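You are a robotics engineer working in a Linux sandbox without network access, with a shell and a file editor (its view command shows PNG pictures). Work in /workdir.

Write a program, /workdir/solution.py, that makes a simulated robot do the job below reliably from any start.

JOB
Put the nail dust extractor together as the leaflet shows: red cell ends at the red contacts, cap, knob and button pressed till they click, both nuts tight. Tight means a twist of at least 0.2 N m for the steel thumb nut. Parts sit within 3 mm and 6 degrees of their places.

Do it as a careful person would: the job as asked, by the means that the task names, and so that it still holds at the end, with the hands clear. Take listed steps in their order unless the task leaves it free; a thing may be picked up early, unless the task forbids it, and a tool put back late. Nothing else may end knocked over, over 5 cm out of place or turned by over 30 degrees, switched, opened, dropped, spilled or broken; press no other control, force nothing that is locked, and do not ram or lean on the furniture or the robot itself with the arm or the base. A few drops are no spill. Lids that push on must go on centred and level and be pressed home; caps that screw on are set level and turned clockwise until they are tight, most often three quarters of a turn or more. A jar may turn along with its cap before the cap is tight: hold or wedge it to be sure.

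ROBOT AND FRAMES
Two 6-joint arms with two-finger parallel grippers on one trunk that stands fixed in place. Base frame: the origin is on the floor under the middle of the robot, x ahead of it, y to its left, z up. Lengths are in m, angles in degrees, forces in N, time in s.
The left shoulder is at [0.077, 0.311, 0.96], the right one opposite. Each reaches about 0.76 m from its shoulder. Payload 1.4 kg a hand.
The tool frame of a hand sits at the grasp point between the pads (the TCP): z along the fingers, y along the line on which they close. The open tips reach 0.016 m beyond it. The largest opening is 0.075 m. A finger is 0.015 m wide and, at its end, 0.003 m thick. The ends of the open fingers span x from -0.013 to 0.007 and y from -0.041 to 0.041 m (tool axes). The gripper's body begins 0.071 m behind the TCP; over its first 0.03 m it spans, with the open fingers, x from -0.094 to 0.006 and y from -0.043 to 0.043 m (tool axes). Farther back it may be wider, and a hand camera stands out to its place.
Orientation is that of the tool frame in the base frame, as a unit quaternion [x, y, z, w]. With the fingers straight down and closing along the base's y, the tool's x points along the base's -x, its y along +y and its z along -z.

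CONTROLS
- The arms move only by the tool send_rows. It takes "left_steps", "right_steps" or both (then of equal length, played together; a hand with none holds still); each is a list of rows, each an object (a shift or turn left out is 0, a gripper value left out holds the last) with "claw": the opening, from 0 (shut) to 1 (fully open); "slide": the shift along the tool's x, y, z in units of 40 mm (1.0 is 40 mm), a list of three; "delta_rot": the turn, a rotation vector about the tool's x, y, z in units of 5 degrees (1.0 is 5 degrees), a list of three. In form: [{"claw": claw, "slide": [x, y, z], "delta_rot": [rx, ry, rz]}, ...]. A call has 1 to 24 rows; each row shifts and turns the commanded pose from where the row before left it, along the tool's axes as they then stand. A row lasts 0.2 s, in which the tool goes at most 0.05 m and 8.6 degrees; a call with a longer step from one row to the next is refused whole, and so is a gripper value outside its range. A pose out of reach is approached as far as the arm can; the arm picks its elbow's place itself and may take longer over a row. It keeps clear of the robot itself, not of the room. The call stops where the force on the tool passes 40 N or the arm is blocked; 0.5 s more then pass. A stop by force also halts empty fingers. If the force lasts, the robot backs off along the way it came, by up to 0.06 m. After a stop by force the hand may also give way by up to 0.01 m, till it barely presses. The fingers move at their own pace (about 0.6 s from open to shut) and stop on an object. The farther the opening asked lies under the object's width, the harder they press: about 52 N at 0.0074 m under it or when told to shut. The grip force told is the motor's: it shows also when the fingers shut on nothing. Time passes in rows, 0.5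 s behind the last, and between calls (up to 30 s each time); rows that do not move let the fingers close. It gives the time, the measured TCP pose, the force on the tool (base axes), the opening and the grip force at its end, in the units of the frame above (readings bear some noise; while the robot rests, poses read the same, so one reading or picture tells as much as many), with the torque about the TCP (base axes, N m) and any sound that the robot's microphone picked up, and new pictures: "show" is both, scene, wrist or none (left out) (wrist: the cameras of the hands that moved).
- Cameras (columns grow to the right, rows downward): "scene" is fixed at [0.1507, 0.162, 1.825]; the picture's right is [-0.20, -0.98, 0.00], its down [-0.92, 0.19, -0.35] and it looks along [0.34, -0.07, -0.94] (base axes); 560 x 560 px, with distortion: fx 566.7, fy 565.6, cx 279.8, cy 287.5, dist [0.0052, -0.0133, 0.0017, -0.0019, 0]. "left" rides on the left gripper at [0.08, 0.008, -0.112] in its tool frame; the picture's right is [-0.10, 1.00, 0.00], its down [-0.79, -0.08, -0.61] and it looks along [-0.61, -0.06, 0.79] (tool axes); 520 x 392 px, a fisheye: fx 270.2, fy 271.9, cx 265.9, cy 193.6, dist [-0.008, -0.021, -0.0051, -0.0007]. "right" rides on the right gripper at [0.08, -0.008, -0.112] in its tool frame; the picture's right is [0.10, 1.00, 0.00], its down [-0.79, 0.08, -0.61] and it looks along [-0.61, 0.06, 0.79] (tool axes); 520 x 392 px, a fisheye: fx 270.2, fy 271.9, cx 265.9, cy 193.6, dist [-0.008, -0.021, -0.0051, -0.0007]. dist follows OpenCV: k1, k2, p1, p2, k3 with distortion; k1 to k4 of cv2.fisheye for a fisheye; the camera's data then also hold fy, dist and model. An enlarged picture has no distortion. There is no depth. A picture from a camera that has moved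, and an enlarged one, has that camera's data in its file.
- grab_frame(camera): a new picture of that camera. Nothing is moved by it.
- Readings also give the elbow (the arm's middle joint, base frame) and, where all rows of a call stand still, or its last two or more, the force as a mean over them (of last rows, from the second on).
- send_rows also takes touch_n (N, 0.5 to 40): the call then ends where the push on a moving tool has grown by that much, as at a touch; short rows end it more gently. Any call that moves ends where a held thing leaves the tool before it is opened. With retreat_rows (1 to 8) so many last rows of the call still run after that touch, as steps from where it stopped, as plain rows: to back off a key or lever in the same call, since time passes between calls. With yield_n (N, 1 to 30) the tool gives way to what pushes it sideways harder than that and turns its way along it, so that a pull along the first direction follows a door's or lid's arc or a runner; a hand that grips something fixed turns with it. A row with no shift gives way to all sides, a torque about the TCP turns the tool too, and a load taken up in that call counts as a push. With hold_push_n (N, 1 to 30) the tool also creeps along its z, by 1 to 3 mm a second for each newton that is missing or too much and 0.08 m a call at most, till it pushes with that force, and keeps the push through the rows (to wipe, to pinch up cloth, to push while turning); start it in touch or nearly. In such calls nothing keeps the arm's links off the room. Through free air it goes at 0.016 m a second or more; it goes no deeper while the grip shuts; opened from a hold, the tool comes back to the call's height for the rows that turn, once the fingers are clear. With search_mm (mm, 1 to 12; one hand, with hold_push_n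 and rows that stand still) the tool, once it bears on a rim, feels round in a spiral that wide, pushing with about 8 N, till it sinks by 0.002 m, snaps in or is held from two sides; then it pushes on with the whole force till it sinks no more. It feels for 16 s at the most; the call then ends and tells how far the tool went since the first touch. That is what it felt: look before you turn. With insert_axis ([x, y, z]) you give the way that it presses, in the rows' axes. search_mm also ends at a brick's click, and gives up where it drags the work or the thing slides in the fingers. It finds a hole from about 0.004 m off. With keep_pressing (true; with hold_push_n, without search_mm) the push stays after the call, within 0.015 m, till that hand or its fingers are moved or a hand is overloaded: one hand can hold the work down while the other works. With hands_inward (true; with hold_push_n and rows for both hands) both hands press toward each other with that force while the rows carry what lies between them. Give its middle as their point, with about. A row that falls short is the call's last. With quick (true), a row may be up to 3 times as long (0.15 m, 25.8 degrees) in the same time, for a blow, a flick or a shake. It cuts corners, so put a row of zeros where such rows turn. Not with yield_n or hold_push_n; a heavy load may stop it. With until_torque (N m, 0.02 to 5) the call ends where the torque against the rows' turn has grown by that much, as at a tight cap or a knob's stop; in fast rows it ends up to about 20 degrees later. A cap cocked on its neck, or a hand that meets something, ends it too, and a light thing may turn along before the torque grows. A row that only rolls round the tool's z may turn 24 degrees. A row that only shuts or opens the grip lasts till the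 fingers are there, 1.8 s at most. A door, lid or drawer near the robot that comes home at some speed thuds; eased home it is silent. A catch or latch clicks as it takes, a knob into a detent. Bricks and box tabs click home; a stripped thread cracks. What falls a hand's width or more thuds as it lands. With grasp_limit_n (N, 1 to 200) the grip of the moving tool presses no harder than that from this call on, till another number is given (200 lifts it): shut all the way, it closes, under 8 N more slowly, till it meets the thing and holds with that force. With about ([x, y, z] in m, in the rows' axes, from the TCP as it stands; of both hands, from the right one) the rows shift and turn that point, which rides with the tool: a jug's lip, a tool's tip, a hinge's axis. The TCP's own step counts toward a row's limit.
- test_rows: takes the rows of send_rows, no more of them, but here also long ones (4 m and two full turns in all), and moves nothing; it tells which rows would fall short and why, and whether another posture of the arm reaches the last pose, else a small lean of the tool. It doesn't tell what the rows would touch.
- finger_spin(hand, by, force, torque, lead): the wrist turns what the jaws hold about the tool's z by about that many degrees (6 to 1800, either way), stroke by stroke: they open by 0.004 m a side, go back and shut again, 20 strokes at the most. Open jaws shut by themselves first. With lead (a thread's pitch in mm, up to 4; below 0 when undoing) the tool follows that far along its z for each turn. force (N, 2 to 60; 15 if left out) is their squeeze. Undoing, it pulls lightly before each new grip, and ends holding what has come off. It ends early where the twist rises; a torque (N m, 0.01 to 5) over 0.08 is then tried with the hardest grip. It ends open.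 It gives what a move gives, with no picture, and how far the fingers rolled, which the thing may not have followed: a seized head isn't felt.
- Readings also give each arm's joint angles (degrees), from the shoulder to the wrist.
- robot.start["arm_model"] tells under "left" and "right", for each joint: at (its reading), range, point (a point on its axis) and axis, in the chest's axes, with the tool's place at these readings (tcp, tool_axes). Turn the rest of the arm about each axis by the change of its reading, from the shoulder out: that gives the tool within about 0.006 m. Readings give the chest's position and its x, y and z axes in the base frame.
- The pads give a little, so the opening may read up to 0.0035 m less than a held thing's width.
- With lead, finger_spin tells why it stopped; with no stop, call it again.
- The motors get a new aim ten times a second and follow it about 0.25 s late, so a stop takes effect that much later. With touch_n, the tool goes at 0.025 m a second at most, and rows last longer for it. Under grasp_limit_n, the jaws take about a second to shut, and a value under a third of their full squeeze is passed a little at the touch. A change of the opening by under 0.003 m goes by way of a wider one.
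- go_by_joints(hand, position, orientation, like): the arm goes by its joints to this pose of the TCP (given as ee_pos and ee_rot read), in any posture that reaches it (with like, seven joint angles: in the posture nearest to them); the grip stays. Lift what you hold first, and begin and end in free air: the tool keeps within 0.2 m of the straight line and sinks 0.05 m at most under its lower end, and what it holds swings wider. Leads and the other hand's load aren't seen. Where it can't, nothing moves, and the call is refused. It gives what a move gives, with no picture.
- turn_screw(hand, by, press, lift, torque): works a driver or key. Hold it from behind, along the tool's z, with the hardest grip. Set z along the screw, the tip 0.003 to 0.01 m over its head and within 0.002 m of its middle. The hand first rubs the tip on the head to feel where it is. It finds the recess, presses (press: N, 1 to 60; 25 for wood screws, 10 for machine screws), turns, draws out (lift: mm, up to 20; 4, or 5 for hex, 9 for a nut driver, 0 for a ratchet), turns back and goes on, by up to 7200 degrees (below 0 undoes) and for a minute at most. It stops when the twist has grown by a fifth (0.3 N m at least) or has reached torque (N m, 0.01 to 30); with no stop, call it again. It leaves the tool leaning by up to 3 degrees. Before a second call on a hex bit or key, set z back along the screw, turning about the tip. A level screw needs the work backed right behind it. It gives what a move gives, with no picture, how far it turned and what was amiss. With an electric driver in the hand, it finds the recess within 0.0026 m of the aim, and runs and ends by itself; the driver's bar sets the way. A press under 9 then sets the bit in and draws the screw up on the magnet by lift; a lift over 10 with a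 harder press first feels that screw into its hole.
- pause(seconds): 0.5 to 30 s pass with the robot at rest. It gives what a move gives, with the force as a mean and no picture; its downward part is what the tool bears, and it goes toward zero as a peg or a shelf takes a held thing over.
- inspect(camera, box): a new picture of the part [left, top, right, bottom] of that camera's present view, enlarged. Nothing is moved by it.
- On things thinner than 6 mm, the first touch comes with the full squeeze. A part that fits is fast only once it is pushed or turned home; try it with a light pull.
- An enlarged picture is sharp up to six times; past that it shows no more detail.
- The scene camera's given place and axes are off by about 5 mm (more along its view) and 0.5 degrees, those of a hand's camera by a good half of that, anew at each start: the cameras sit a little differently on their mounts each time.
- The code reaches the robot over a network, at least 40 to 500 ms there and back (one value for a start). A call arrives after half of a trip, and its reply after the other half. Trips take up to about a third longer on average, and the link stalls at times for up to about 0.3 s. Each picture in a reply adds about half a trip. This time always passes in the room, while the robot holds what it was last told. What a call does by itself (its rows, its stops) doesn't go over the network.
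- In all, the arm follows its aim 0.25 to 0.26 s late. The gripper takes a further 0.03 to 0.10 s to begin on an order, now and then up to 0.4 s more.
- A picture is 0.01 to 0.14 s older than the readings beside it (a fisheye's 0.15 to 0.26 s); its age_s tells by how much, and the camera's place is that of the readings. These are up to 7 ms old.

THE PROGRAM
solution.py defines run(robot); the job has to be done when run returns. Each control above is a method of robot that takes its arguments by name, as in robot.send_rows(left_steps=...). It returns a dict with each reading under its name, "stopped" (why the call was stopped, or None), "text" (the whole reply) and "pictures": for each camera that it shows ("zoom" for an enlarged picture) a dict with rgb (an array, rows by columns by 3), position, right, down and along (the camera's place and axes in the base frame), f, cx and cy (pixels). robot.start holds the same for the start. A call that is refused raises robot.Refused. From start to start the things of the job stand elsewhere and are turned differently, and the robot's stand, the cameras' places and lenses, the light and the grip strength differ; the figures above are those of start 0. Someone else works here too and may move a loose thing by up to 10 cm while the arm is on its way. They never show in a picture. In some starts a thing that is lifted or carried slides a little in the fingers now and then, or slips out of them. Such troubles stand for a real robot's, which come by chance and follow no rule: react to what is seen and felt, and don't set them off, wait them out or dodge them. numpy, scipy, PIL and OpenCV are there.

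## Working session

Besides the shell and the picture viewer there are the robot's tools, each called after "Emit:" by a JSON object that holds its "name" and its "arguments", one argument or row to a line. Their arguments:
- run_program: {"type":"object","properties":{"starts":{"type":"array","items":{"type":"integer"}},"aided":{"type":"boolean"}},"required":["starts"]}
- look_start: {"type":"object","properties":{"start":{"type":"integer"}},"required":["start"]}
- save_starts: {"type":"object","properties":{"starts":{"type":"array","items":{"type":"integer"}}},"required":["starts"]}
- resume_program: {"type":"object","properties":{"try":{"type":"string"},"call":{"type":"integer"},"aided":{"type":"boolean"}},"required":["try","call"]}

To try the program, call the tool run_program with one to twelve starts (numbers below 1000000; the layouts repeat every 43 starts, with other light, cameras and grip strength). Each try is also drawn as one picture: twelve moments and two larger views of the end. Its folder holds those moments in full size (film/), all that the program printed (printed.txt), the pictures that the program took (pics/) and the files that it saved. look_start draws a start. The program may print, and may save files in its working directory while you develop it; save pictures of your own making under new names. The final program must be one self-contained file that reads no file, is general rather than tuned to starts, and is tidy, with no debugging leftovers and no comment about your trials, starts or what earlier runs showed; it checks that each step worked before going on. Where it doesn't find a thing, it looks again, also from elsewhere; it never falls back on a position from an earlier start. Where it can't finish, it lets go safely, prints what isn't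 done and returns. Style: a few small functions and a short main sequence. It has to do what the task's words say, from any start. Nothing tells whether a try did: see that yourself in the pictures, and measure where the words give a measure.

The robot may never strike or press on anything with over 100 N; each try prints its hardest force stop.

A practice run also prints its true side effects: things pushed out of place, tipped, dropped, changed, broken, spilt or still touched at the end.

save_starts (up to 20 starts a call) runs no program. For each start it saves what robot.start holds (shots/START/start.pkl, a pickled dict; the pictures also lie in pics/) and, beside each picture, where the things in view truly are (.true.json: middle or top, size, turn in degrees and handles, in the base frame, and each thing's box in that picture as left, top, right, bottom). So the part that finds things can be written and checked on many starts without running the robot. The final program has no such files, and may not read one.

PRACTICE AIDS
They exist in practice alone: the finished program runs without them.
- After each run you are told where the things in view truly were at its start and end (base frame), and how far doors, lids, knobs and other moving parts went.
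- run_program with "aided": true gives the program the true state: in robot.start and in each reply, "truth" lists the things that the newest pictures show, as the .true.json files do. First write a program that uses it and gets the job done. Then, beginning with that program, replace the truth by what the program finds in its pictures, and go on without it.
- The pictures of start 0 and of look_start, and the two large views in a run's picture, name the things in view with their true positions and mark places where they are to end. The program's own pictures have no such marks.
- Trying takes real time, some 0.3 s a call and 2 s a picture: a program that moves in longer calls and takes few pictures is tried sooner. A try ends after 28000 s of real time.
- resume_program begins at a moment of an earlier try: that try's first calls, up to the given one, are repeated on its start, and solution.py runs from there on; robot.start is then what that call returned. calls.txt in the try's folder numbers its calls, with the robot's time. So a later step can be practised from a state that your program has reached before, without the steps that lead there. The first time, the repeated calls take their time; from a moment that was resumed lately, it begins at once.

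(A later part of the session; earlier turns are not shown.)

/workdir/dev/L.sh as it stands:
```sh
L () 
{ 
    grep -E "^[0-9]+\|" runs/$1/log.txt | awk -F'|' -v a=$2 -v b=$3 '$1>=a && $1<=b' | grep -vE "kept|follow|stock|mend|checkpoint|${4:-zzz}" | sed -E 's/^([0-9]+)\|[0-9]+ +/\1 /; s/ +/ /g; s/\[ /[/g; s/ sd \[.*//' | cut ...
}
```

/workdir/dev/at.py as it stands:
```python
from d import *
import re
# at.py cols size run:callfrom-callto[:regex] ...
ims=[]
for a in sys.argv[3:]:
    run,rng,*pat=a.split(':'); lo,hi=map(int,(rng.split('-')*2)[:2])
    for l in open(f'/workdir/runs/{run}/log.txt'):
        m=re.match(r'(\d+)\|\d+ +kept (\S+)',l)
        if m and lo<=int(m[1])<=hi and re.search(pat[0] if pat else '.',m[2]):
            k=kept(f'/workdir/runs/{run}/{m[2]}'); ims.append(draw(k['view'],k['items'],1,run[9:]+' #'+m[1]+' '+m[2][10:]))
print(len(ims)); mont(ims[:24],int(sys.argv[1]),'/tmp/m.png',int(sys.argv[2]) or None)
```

```bash
cd /workdir && . dev/L.sh; W=130 L 017_start4 191 238 "genexpr" | head -32; echo; W=170 L 017_start4 463 540 "sink|genexpr" | head -36; cd dev; python at.py 4 380 '017_start4:192-204' '017_start4:463-500' 
```

```text
191 check_seat cap 0.63 [-0.58 -0.22 1.07 0.21 -0.34 0. ] shown 0.84
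191 rise 1.93 0.65 0.65
191 ===== cell
191 plan cell right seat cost 0.52 tilt 5.00 14 38 24 [8. 21. 134. 11. 5. 15.] [43. 28. 112. 33. 6. 45.]
194 relocated cell 0.76 [-12.94 -4.72 19.89 69.07 -158.13 4.6 ] z 748.38 tilt 1.44
194 plan cell right rest cost 6.14 tilt 15.00 49 73 73 [-7. 24. 139. 30. 4. -11.] [64. 57. 73. 48. -13. 85.]
197 relocated cell 0.69 [0.64 0.4 -0.29 -0.12 0.04 -0.19] z 741.62 tilt 0.73
199 check_place cell 0.72 [-0.05 -0.14 -0.72 -0.96 0.3 -0.01] shown 1.00
202 check_place cell 0.74 [-0.05 0.23 -0.23 -0.93 0.3 0.13] shown 1.00
205 sink 3.17 [0.03 2.5 0.05 -0.2 -0.08 -0.04]
207 sink 1.42 [-0. 0.28 0.06 -0.01 -0.16 0. ]
209 sink -2.10 [0.12 -2.11 -0.11 0.17 0.03 -0.08]
212 sink 3.87 [-0.08 2.34 0.1 0.34 -0.29 -0.05]
214 sink -2.26 [0.06 -2.04 -0.06 0.17 0.05 -0. ]
217 sink 4.14 [-0.02 2.4 -0.08 0.5 -0.38 -0.02]
219 sink -2.30 [0.06 -2.26 -0.1 0.21 0.07 -0.04]
222 sink 4.70 [0.19 3. -0.33 0.68 -0.76 -0.31]
224 sink -2.39 [0.09 -2.59 -0.08 0.22 -0.04 -0.11]
227 sink 4.94 [0.09 3.01 -0.06 0.43 -0.6 -0.05]
229 sink -2.54 [0.04 -2.54 -0.1 0.23 0.03 -0.02]
232 sink 4.95 [0.23 2.97 -0.11 0.41 -0.7 -0.19]
234 sink -2.63 [0.11 -2.37 -0.15 0.28 0.02 -0.01]
237 sink 4.81 [0.1 2.76 -0.15 0.45 -0.78 -0.09]
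238 TROUBLE the hand does not get to its place

463 check_seat cell 0.75 [-0.53 -0.14 1.67 0.69 -0. -0.23] shown 0.93
463 rise 2.83 0.74 0.75
463 ===== cell
463 plan cell right shove cost 8.24 tilt 176.67 0 0 0 [9. 23. 131. 23. 2. -9.] [5. 35. 111. 32. 2. -6.]
467 relocated cell 0.76 [-0.51 -0.06 0.96 -0.09 0.17 -0.52] z 749.34 tilt 1.64
469 check_place cell 0.72 [-0.7 -0.43 -0.73 -0.07 0.15 -0.32] shown 1.00
473 settled [-0.58 -0.07 -0.16 -0.04 -0.12 -0.03]
475 plan cell right shove cost 8.38 tilt 166.74 0 0 0 [7. 29. 121. 18. 2. -8.] [-4. 25. 126. 16. 4. 4.]
478 TRUTH battery cell (0.348, -0.269, 0.753) -179.00 8 
478 relocated cell 0.72 [-26.5 -5.43 0.57 1.38 -0.28 46.33] z 748.94 tilt 1.70
478 plan cell right shove cost 8.03 tilt 177.63 0 0 0 [7. 21. 134. 22. 2. 22.] [12. 32. 116. 29. 2. 17.]
481 relocated cell 0.72 [-1.22 -1.56 1.28 0.02 0.11 0.75] z 750.22 tilt 1.81
483 check_place cell 0.75 [-0.33 -0.45 -1.14 0. -0.32 -0.14] shown 1.00
490 settled [-1.01 -0.97 -0.52 0.08 0.2 0.1 ]
492 plan cell right shove cost 8.36 tilt 172.04 0 0 0 [4. 39. 105. 43. 2. -64.] [-6. 39. 106. 43. -0. -54.]
496 TRUTH battery cell (0.389, -0.241, 0.753) 178.00 28 
496 TRUTH copper grille (0.482, -0.293, 0.758) -93.00 0 
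496 relocated cell 0.69 [6.88 23.96 0.56 -0.93 -2.49 60.02] z 749.49 tilt 0.78
496 plan cell right shove cost 8.95 tilt 178.64 0 0 0 [19. 33. 114. 30. 2. 70.] [12. 26. 127. 24. 2. 78.]
500 relocated cell 0.69 [2.25 -0.06 1.78 -0.05 -1.17 -0.34] z 751.28 tilt 1.95
502 TRUTH battery cell (0.389, -0.241, 0.753) 178.00 23 
502 check_place cell 0.74 [-0.16 -0.58 -2.09 0. -0.01 -0.05] shown 1.00
506 settled [-0.02 -0.37 0.48 0.04 -0.23 0.09]
508 plan cell right shove cost 8.05 tilt 178.64 0 0 0 [-1. 26. 126. 25. 2. 1.] [8. 32. 116. 30. 2. -9.]
512 TRUTH battery cell (0.369, -0.288, 0.753) 94.00 16 
512 relocated cell 0.70 [6.85 -7.67 -0.82 1.03 -2.63 -84.79] z 748.68 tilt 1.80
512 plan cell right shove cost 8.01 tilt 177.81 0 0 0 [6. 31. 117. 29. 2. -7.] [-4. 32. 117. 29. 2. 3.]
515 relocated cell 0.71 [0.15 1.85 0.37 2.81 0.17 1.46] z 749.05 tilt 1.01
517 check_place cell 0.71 [-0.24 -0.21 -0.64 0.76 0.04 0.59] shown 0.93
521 settled [-0.08 -1.11 1.2 0.01 -0.3 -0.03]
523 plan cell right shove cost 7.72 tilt 177.81 0 0 0 [-1. 34. 113. 31. 2. -0.] [-13. 35. 110. 32. 2. 12.]
526 TRUTH battery cell (0.374, -0.34, 0.753) 96.00 23 
526 relocated cell 0.68 [-7.6 -4.81 -0.84 1.54 -0. -24.41] z 747.84 tilt 0.34
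526 plan cell right shove cost 7.51 tilt 178.26 0 0 0 [-2. 31. 117. 29. 2. 1.] [-12. 34. 113. 31. 2. 12.]
529 relocated cell 0.69 [0.01 -0.83 0.85 -0.18 -0.02 -0.15] z 748.69 tilt 0.52
531 check_place cell 0.68 [-0.43 0.56 -0.46 1.9 0.18 1.15] shown 0.90
14
```

View /tmp/m.png

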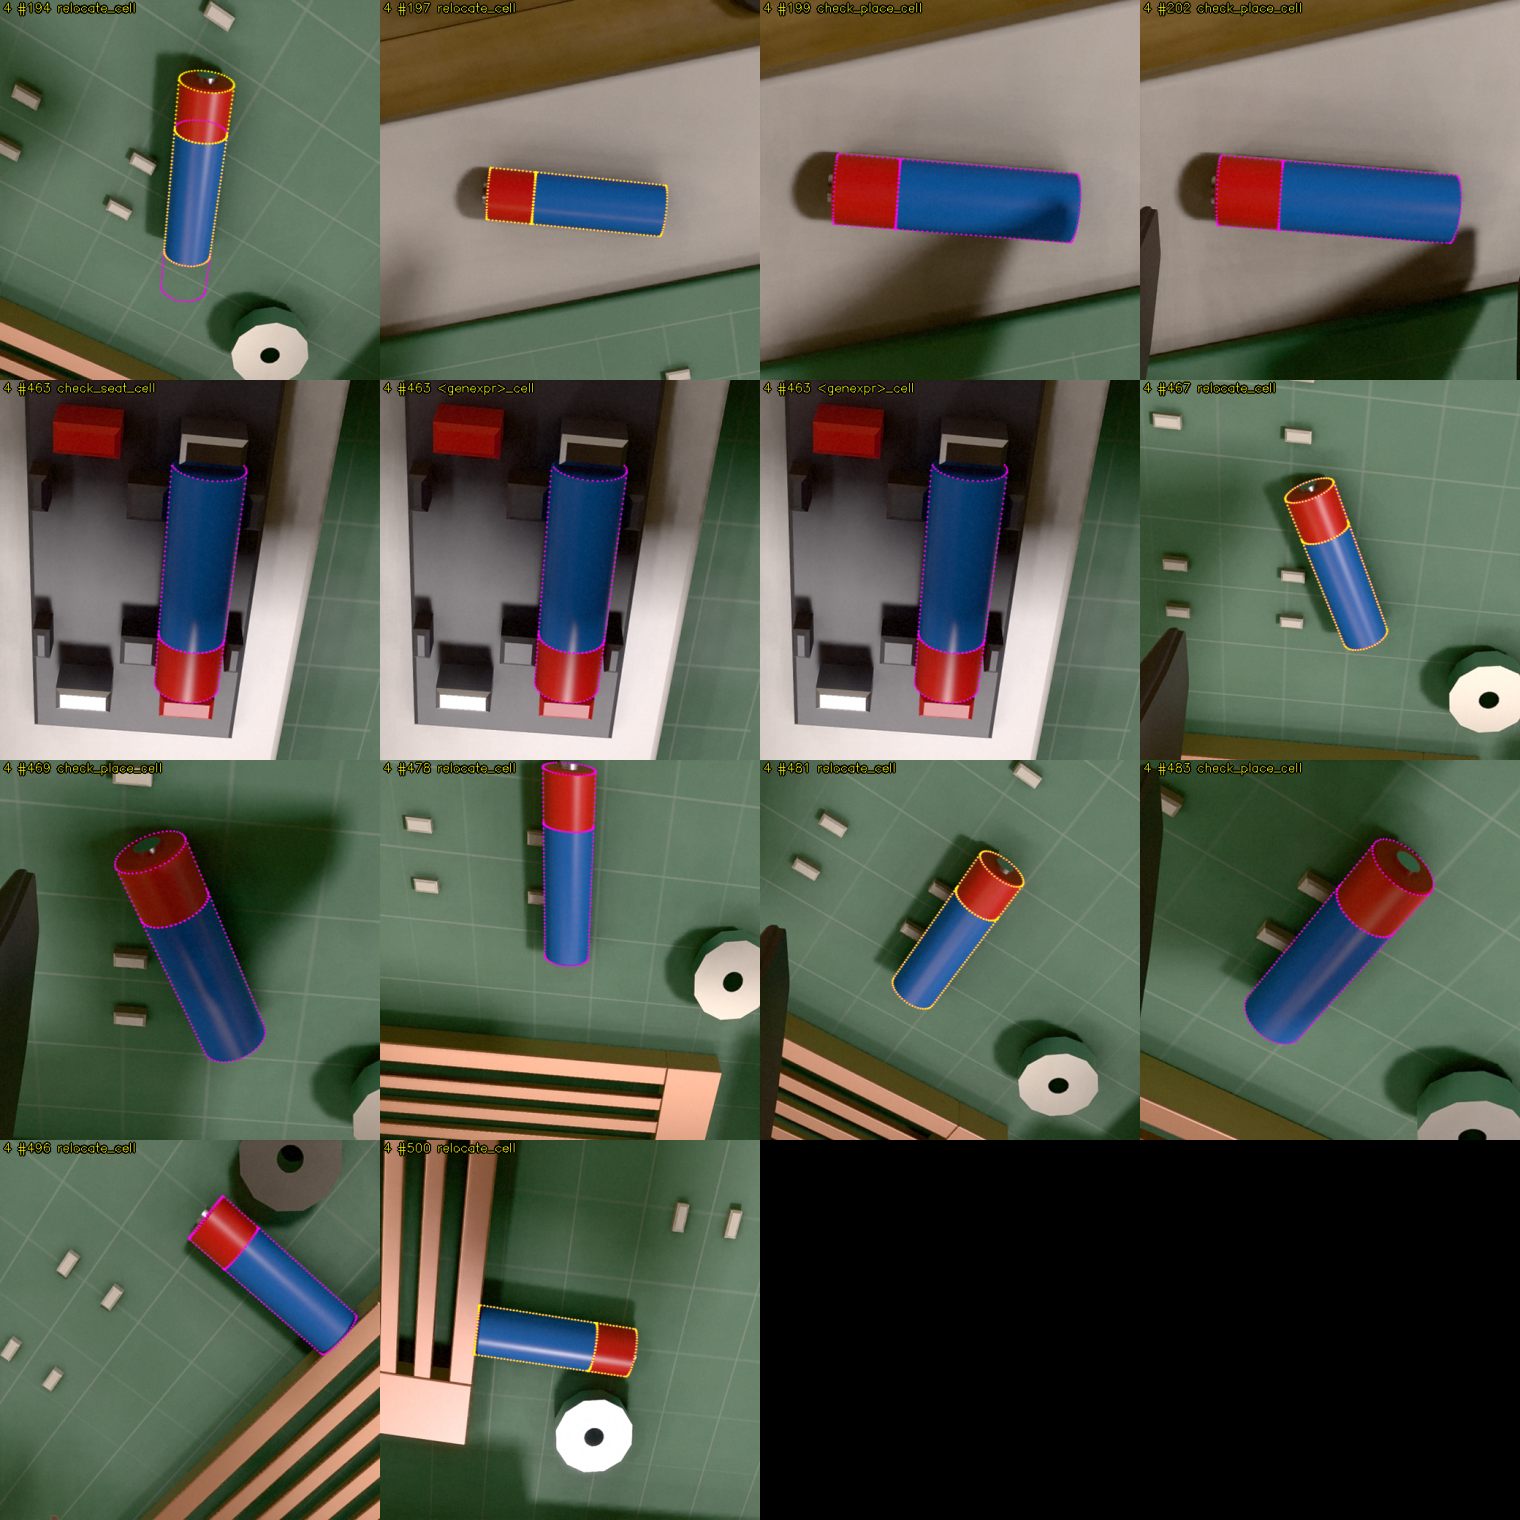

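```bash
cd /workdir && . dev/L.sh; W=130 L 017_start6 696 860 "genexpr|TRUTH [^c]|check_place|housing" | grep -vE "sink -?0\.|seat 0" | head -50; cd dev; python at.py 4 400 '017_start6:720-900:missed|seat$' 
```

```text
696 check_seat filter 0.75 [-0.91 0.31 0.25 -0.68 0.13 0.1 ] shown 0.73
696 rise 2.70 0.75 0.76
696 ===== grille
696 plan grille right seat cost 2.89 tilt 35.00 34.80 58.80 50.80 [22. 40. 103. 2. -11. -16.] [45. 57. 53. 41. -23. -37.]
701 relocated grille 0.56 [1.2 -5.91 -2.3 -0.34 1.92 -0.49] z 744.86 tilt 2.42
711 sink 1.23 [0.12 1.26 0.07 -0.13 -0. -0.07]
718 settled [-0.05 1.8 -0.57 0.15 -0.76 0.03]
719 closed 35.00 34.80
721 TRUTH copper grille (0.521, -0.145, 0.78) -90.00 2 
721 study_hold grille 0.56 [-0.15 -0.21 -0.44 -0.48 1.41 -0.3 ] shown 0.81
723 TRUTH copper grille (0.492, 0.07, 0.88) -88.00 1 
723 study_hold grille 0.57 [-0.16 0.29 0.39 -0.34 -0.38 -0.18] shown 0.83
724 TRUTH copper grille (0.492, 0.07, 0.881) -88.00 1 
726 TRUTH copper grille (0.496, 0.068, 0.863) -89.00 1 
745 TRUTH copper grille (0.488, 0.061, 0.864) -89.00 1 
755 TRUTH copper grille (0.498, 0.069, 0.869) -89.00 2 
761 sink 1.11 [0.03 1.04 -0.07 0.19 0.01 0.02]
762 at [-1.17 -0.2 32.76 -0.36 0.6 0.27]
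763 push 6 [-2.26 -0.38 -3.24 -0.22 0.64 0.39] [-1.5, -2.0, 5.9]
764 at [-1.72 -1.21 32.39 -0.6 0.78 0.43]
765 TRUTH copper grille (0.494, 0.069, 0.862) -89.00 1 
765 at [-1.72 -1.21 32.39 -0.6 0.78 0.43]
769 TRUTH copper grille (0.491, 0.069, 0.879) -89.00 1 
769 study_hold grille 0.56 [-0.75 -0.03 0.55 0.12 -0.75 -0.05] shown 0.83
772 TRUTH copper grille (0.493, 0.069, 0.863) -89.00 1 
791 TRUTH copper grille (0.495, 0.07, 0.865) -89.00 2 
794 TRUTH copper grille (0.497, 0.069, 0.864) -89.00 2 
797 at [-0.43 -0.05 35.61 0.06 -0.32 -0. ]
798 push 6 [-2.41 -0.22 -3.78 -0.46 0.52 0.8 ] [4.6, 4.8, 9.4]
799 at [-2.95 -1.23 36.63 -0.69 -0.01 0.7 ]
800 TRUTH copper grille (0.494, 0.067, 0.864) -89.00 2 
800 at [-2.95 -1.23 36.63 -0.69 -0.01 0.7 ]
804 TRUTH copper grille (0.494, 0.065, 0.881) -89.00 1 
804 study_hold grille 0.56 [-0.8 0.02 0.55 -0.2 -0.41 -0.12] shown 0.83
807 TRUTH copper grille (0.495, 0.069, 0.863) -89.00 1 
825 TRUTH copper grille (0.501, 0.071, 0.873) -89.00 3 
829 TRUTH copper grille (0.499, 0.07, 0.871) -89.00 2 
842 at [-0.29 0.77 33.75 0.1 0.09 0.23]
843 push 6 [-1.77 -0.33 -3.22 -0.26 0.52 0.51] [-0.9, -1.7, 6.7]
844 at [-0.86 0.21 33.32 -0.23 0.19 0.59]
845 TRUTH copper grille (0.495, 0.07, 0.863) -89.00 1 
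845 at [-0.86 0.21 33.32 -0.23 0.19 0.59]
849 TRUTH copper grille (0.493, 0.069, 0.886) -89.00 1 
849 study_hold grille 0.69 [-10.8 -0.64 0.23 0.56 -1.64 0.64] shown 0.83
852 TRUTH copper grille (0.502, 0.067, 0.863) -90.00 1 
17
```

View /tmp/m.png

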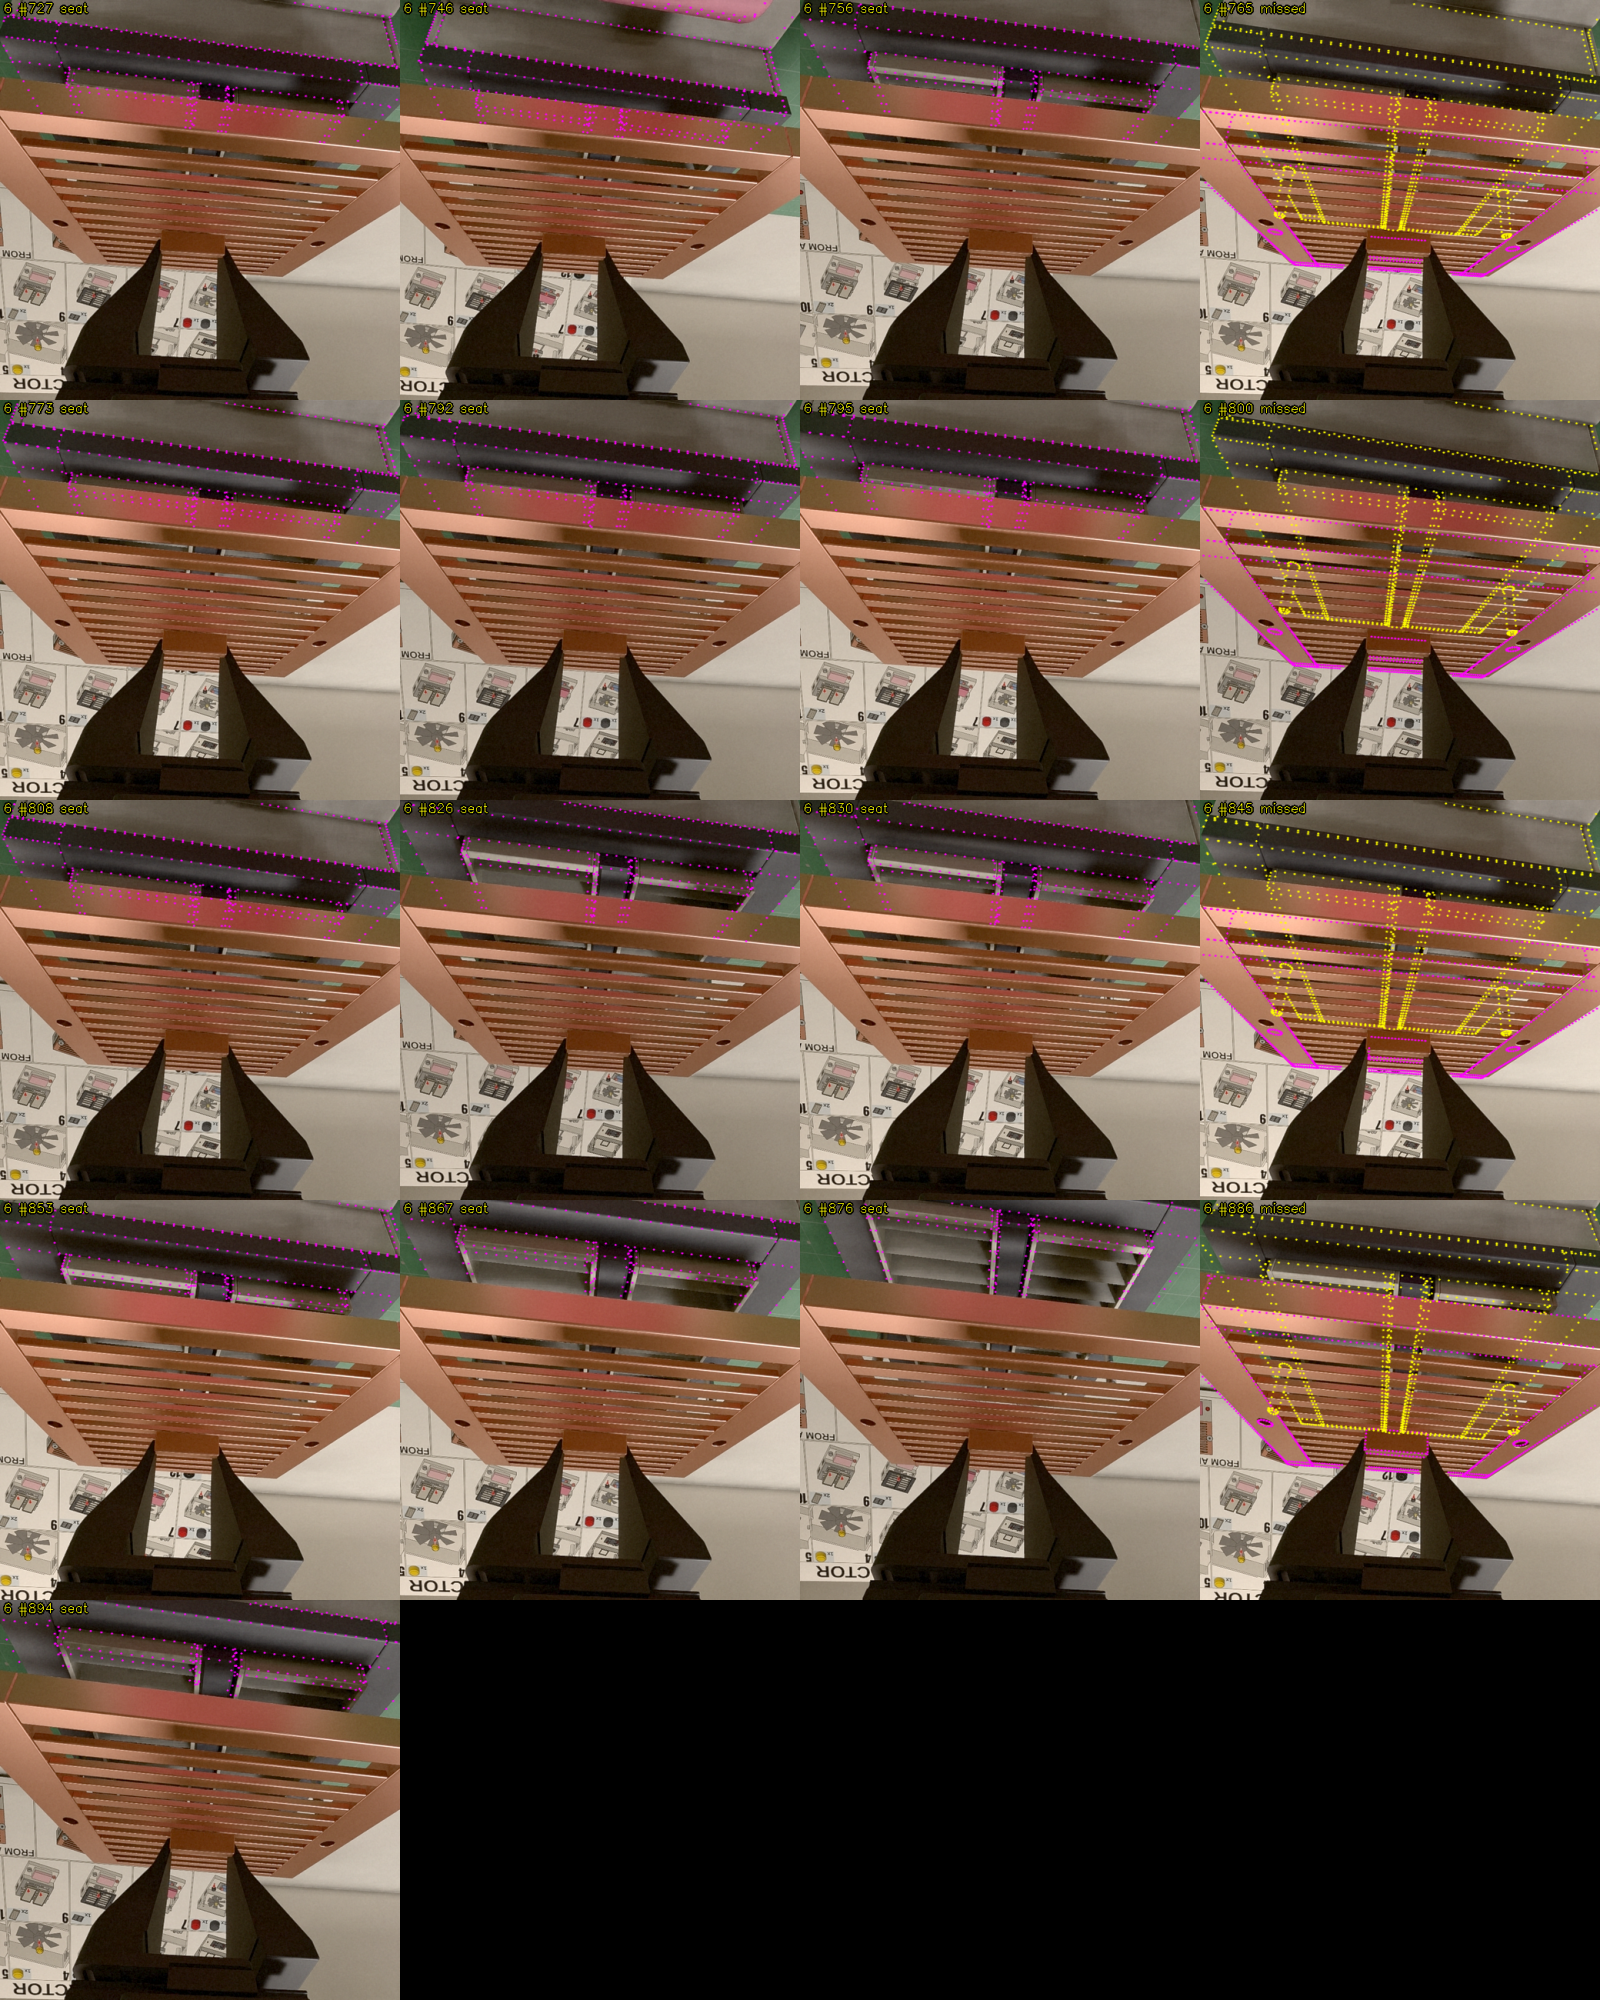

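```bash
cd /workdir && . dev/L.sh; W=150 L 017_start7 1285 1335 "genexpr|TRUTH [^s]|housing" | head -24; echo; W=150 L 017_start10 60 76 "sink" | head -12; W=150 L 017_start12 66 76 "sink" | head; W=150 L 017_start11 985 995 "sink" | head -12; echo;  W=150 L 017_start10 401 440 "sink|genexpr" | head -12; cd dev; python at.py 4 380 '017_start10:62-74' '017_start12:68-75' '017_start11:990-994' '017_start10:402-412' 
```

```text
1286 twist 120 18 False [-2.8 2.5 -1.39 -0.26 0.51 -119.34] M [0.0, -0.01, -0.08] [0.01, 0.02, 0.12] F [-10.0, -8.7, 1.6] 23.40
1291 stroke False hand [-0.69 -3.5 7.01 -0.4 -0.24 -0.75]
1293 twist 120 18 False [-1.4 1.49 -0.83 -0.18 0.45 -119.61] M [-0.07, -0.06, 0.0] [0.01, 0.02, 0.15] F [-9.4, -8.9, 0.6] 23.40
1298 stroke False hand [-0.59 -2.16 6.63 -0.34 -0.34 -0.62]
1300 twist 120 18 False [-1.11 1.2 -0.75 0.14 0.06 -119.85] M [-0.03, -0.06, -0.08] [0.07, 0.02, 0.1] F [-8.6, -8.8, 0.7] 24.80
1305 stroke False hand [-2.24 -3.26 5.6 -0.42 -0.12 -0.73]
1307 twist 120 18 False [-1.27 1.74 -1.06 0.15 0.53 -119.85] M [-0.01, -0.03, -0.04] [0.04, -0.01, 0.12] F [-8.9, -7.0, 1.3] 23.40
1312 stroke False hand [0.59 -2.84 6.09 -0.43 -0.43 -0.68]
1314 twist 120 18 False [-1.2 1.33 -0.99 -0.3 0.25 -120.33] M [-0.07, -0.17, -0.11] [0.14, -0.1, 0.09] F [-10.1, -9.3, 0.3] 23.40
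1319 TRUTH speed knob (0.39, -0.036, 0.781) 58.00 0 
1319 stroke False hand [-0.1 -2.84 7.29 -0.41 -0.52 -0.59]
1321 right STOP stopped in row 15 (right hand): the held thing left the tool; the commanded pose is now the measured one
1321 GIVEN UP wall clock 2443.20

61 relocated motor 0.71 [-4.91 -3.42 3.66 -3.35 2.48 -0.52] z 745.56 tilt 1.03
63 check_place motor 0.69 [-0.52 0.34 0.33 0.83 0.44 0.17] shown 1.00
66 check_place motor 0.68 [0.12 -1.19 0.62 0.75 0.39 -0.11] shown 1.00
69 settled [1.15 -0.13 -0.19 -0.17 -0.08 -0.12]
70 closed 37.10 38
72 TRUTH fan motor (0.355, 0.361, 0.77) 25.00 0 
72 study_hold motor 0.24 [0.16 0.36 -8.16 -1.34 11.93 1.68] shown 0.49
72 TROUBLE the motor does not sit well in the fingers
66 check_place motor 0.71 [-0.41 -0.73 -0.84 0.75 0.32 -0.16] shown 1.00
69 check_place motor 0.69 [0.2 -1.11 -1.08 0.68 0.46 -0.04] shown 1.00
71 settled [-1.16 0.34 -0.58 -0.3 0.42 0.04]
72 closed 37.00 38
74 TRUTH fan motor (0.47, 0.581, 0.763) 62.00 0 
74 study_hold motor 0.10 [-0.69 0.73 -5.8 -8.07 1.59 -2.45] shown 0.47
74 TROUBLE the motor does not sit well in the fingers
990 settled [-0.41 -1.02 2.35 -0.16 -0.1 -0.19]
991 closed 23.00 25.50
993 TRUTH steel thumb nut (0.397, -0.064, 0.78) 97.00 1 
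993 study_hold nut 0.16 [0.79 -0.81 -0.57 0.35 1.2 0. ] shown 0.79
993 TROUBLE the nut does not sit well in the fingers

401 check_seat knob 0.63 [-0.27 -0.12 2.71 -0.26 0.03 -0. ] shown 1.00
401 rise 3.46 0.64 0.64
401 ===== button
401 plan button left seat cost 5.45 tilt 5.00 17 41 33 [-42. 22. 137. 23. -8. 38.] [-44. 35. 105. 45. -0. -4.]
405 lost button
428 plan button right seat cost 5.55 tilt 0.00 17 41 33 [67. 54. 76. 52. 2. -66.] [58. 61. 55. 65. 1. -11.]
433 lost button
11
```

View /tmp/m.png

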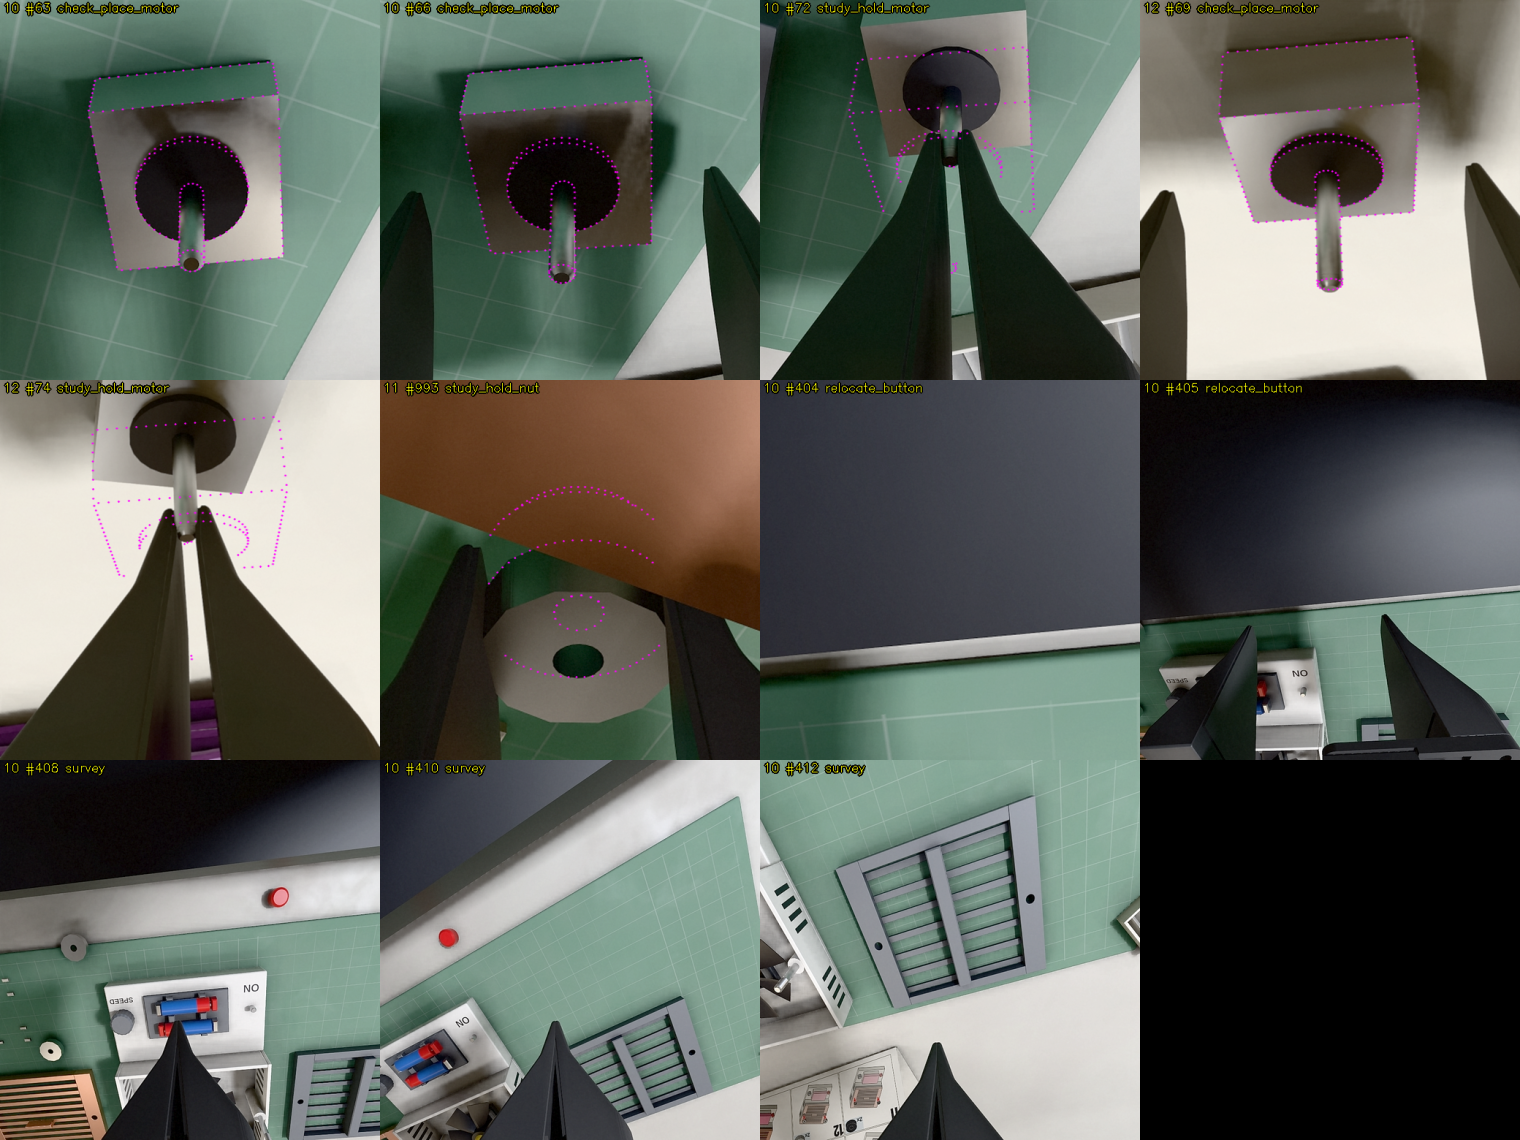

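```bash
cd /workdir && for s in 1 6 7 11 13; do echo "$s: $(grep -E 'stroke (True|False)' runs/017_start$s/log.txt | sed -E 's/.*hand \[ */ /; s/ +/ /g' | awk '{printf "%.0f,%.0f,%.0f ", $1,$2,$3}')"; done; . dev/L.sh; W=150 L 017_start12 726 935 "sink|genexpr|check_pl|settled|housing" | grep -vE "TRUTH [^p]" | head -40;  W=150 L 017_start3 790 912 "sink|genexpr|housing|seat 0|guide" | grep -vE "TRUTH [^p]" | head -34
```

```text
1: -1,1,0 1,-2,1 1,-2,1 -1,-1,1 -0,-2,1 -0,-2,0 -2,-2,1 0,-3,0 -1,-3,-1 -4,-2,0 -2,-3,-1 -4,-2,-0 -3,-3,-1 -4,-3,2 -2,-4,0 -4,-3,-0 -1,-2,2 -1,-0,3 1,-0,-0 2,-0,0 3,0,2 3,0,2 1,-1,2 2,-1,2 0,-1,-1 3,-1,1 2,-1,1 4,-1,1 2,-2,-1 2,-2,2 
6: -5,-1,-0 -1,-0,-4 3,0,-1 2,-0,-1 2,-2,-2 2,-0,-1 2,-0,-3 2,-0,-4 5,-1,-2 0,0,-4 5,-1,-4 2,-0,-5 2,-0,-0 
7: -0,0,4 -0,-1,-0 0,-2,2 2,-2,1 2,-3,1 -1,-0,1 -0,-2,1 -1,-1,2 1,-1,2 1,-2,2 2,0,3 3,-1,2 1,1,2 1,1,3 2,1,2 3,0,5 0,-2,1 -1,-0,1 2,-1,4 1,-2,5 0,-2,1 1,-2,7 1,-3,3 -1,-3,3 1,-3,4 -0,-2,3 0,-3,4 -1,-3,5 0,-3,4 -1,-3,5 -1,-4,7 -1,-2,7 -2,-3,6 1,-3,6 -0,-3,7 
11: 0,-1,4 -1,-1,-3 -1,-0,-2 0,-1,-2 -1,-1,-2 -1,-1,-2 0,-0,-2 -0,-1,-2 -0,-1,-3 -0,-1,-2 -0,-1,-2 -0,-2,-3 -0,-1,-2 -3,-2,0 -2,-2,-2 -1,-1,-2 -2,-0,-1 -0,1,-2 -1,1,-2 -0,1,-1 -1,1,-3 -1,0,-3 -2,1,-3 -2,3,-3 -2,1,-2 -2,-1,-2 -1,-1,-2 -1,-1,-2 
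13: -1,0,5 1,-1,-2 2,-1,-3 -1,-0,-1 1,-1,-1 -1,0,-2 -1,0,0 -0,-0,0 -1,1,0 -1,-0,1 -1,1,0 -1,1,0 0,-1,-2 -0,-0,4 -3,-1,-3 -1,1,-1 -1,0,-3 -1,1,-3 -0,2,-3 -1,2,-3 -1,0,-4 -1,0,-2 -0,1,-3 -0,0,-3 -1,0,-3 0,0,-4 -4,-2,-3 -2,-1,-3 -3,-2,-5 -2,-1,-4 -2,-3,-1 
726 check_seat filter 0.77 [-1.46 0.48 2.25 -0.15 -0.18 -0.16] shown 0.77
726 rise 2.79 0.77 0.77
726 ===== filter
726 plan filter left shove cost 15.74 tilt 46.70 0 0 0 [18. 74. 52. 10. 0. 102.] [26. 71. 58. 8. -5. 96.]
730 relocated filter 0.66 [1.88 -1.17 -2.11 1.71 -0.73 1.29] z 743.49 tilt 6.27
744 plan filter left shove cost 13.75 tilt 47.56 0 0 0 [36. 72. 50. 14. -2. 55.] [30. 62. 71. 3. 2. 59.]
748 TRUTH pleated filter (0.692, 0.575, 0.748) -118.00 0 
748 relocated filter 0.65 [29.52 -10.69 -3.58 7.47 -5.08 1.31] z 742.01 tilt 0.97
748 plan filter left shove cost 13.31 tilt 40.00 0 0 0 [35. 75. 49. 13. -2. 86.] [29. 65. 69. 2. 2. 91.]
751 relocated filter 0.73 [0.74 -0.97 -0.87 0.99 -0.27 0.23] z 741.14 tilt 1.02
778 plan filter left seat cost 7.18 tilt 45.00 54 75 64 [26. 75. 42. 19. -20. -23.] [-29. 39. 93. 3. 21. 21.]
782 TRUTH pleated filter (0.716, 0.554, 0.748) -115.00 0 
782 relocated filter 0.74 [6.16 8.74 -1.73 0.49 0.18 -20.45] z 740.29 tilt 0.52
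782 plan filter left shove cost 16.40 tilt 40.00 0 0 0 [14. 73. 50. 12. 5. -76.] [21. 67. 63. 6. 1. -81.]
786 relocated filter 0.73 [-0.71 0.37 0.7 2.37 -0.9 0.39] z 740.98 tilt 2.54
812 plan filter left shove cost 16.73 tilt 40.00 0 0 0 [19. 67. 64. 5. 5. -80.] [25. 74. 49. 12. 1. -85.]
815 TRUTH pleated filter (0.72, 0.572, 0.748) -128.00 0 
815 relocated filter 0.72 [22.61 -4.86 0.52 0.8 -0.02 21.52] z 740.80 tilt 0.80
815 plan filter left shove cost 16.95 tilt 40.00 0 0 0 [16. 74. 50. 12. 5. -78.] [23. 73. 51. 11. 1. -83.]
818 relocated filter 0.71 [1.52 -0.14 0.65 0.78 0.05 -0.06] z 741.46 tilt 0.78
833 plan filter left shove cost 17.62 tilt 40.00 0 0 0 [15. 72. 56. 8. 5. -106.] [21. 72. 56. 8. 0. -111.]
836 TRUTH pleated filter (0.728, 0.587, 0.748) -141.00 0 
836 relocated filter 0.70 [24.5 -14.19 2.63 1.12 1.59 22.06] z 743.44 tilt 1.93
893 plan filter left shove cost 19.73 tilt 40.75 0 0 0 [33. 78. 42. 16. -2. 88.] [27. 80. 38. 18. 2. 92.]
898 relocated filter 0.70 [6.55 3.89 -1.22 3.65 1.7 4.13] z 742.18 tilt 0.43
925 TROUBLE the hand does not get to its place
815 settled [-83.72 23.4 25.39 3.81 26.77 -2.64]
816 closed 0.00 54
816 TROUBLE the fingers have missed the filter
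820 plan filter right seat cost 2.37 tilt 25.00 54 75 64 [-14. 65. 53. 47. -19. -52.] [24. 48. 69. 40. -9. -24.]
823 TRUTH pleated filter (0.577, -0.494, 0.751) -124.00 3 
823 relocated filter 0.70 [-20.78 -12.1 -0.69 2.35 -0.2 33.63] z 743.71 tilt 2.32
823 plan filter right seat cost 1.46 tilt 20.00 54 75 64 [-20. 57. 69. 35. -3. -14.] [24. 53. 58. 50. -7. -24.]
826 relocated filter 0.76 [-0.25 0.14 1.38 2.78 0.27 -0.09] z 745.09 tilt 2.79
828 check_place filter 0.75 [0.7 2.09 -0.7 2.84 0.29 0.17] shown 1.00
831 check_place filter 0.75 [0.05 0.16 -0.62 2.69 0.41 -0.01] shown 1.00
835 settled [-1.79 -0.12 -1.53 0.09 0.44 0.01]
836 closed 53.20 54
838 TRUTH pleated filter (0.575, -0.493, 0.779) -123.00 3 
838 study_hold filter 0.73 [0.34 0.39 0.2 2.67 0.42 0.03] shown 0.98
841 TRUTH pleated filter (0.573, -0.093, 0.849) -90.00 0 
841 study_hold filter 0.74 [-0.73 -0.08 0.57 -0.03 -0.14 -0.02] shown 0.98
844 TRUTH pleated filter (0.575, -0.092, 0.831) -90.00 0 
854 TRUTH pleated filter (0.577, -0.093, 0.831) -90.00 1 
857 TRUTH pleated filter (0.577, -0.091, 0.831) -90.00 1 
907 TROUBLE the hand does not get to its place
```

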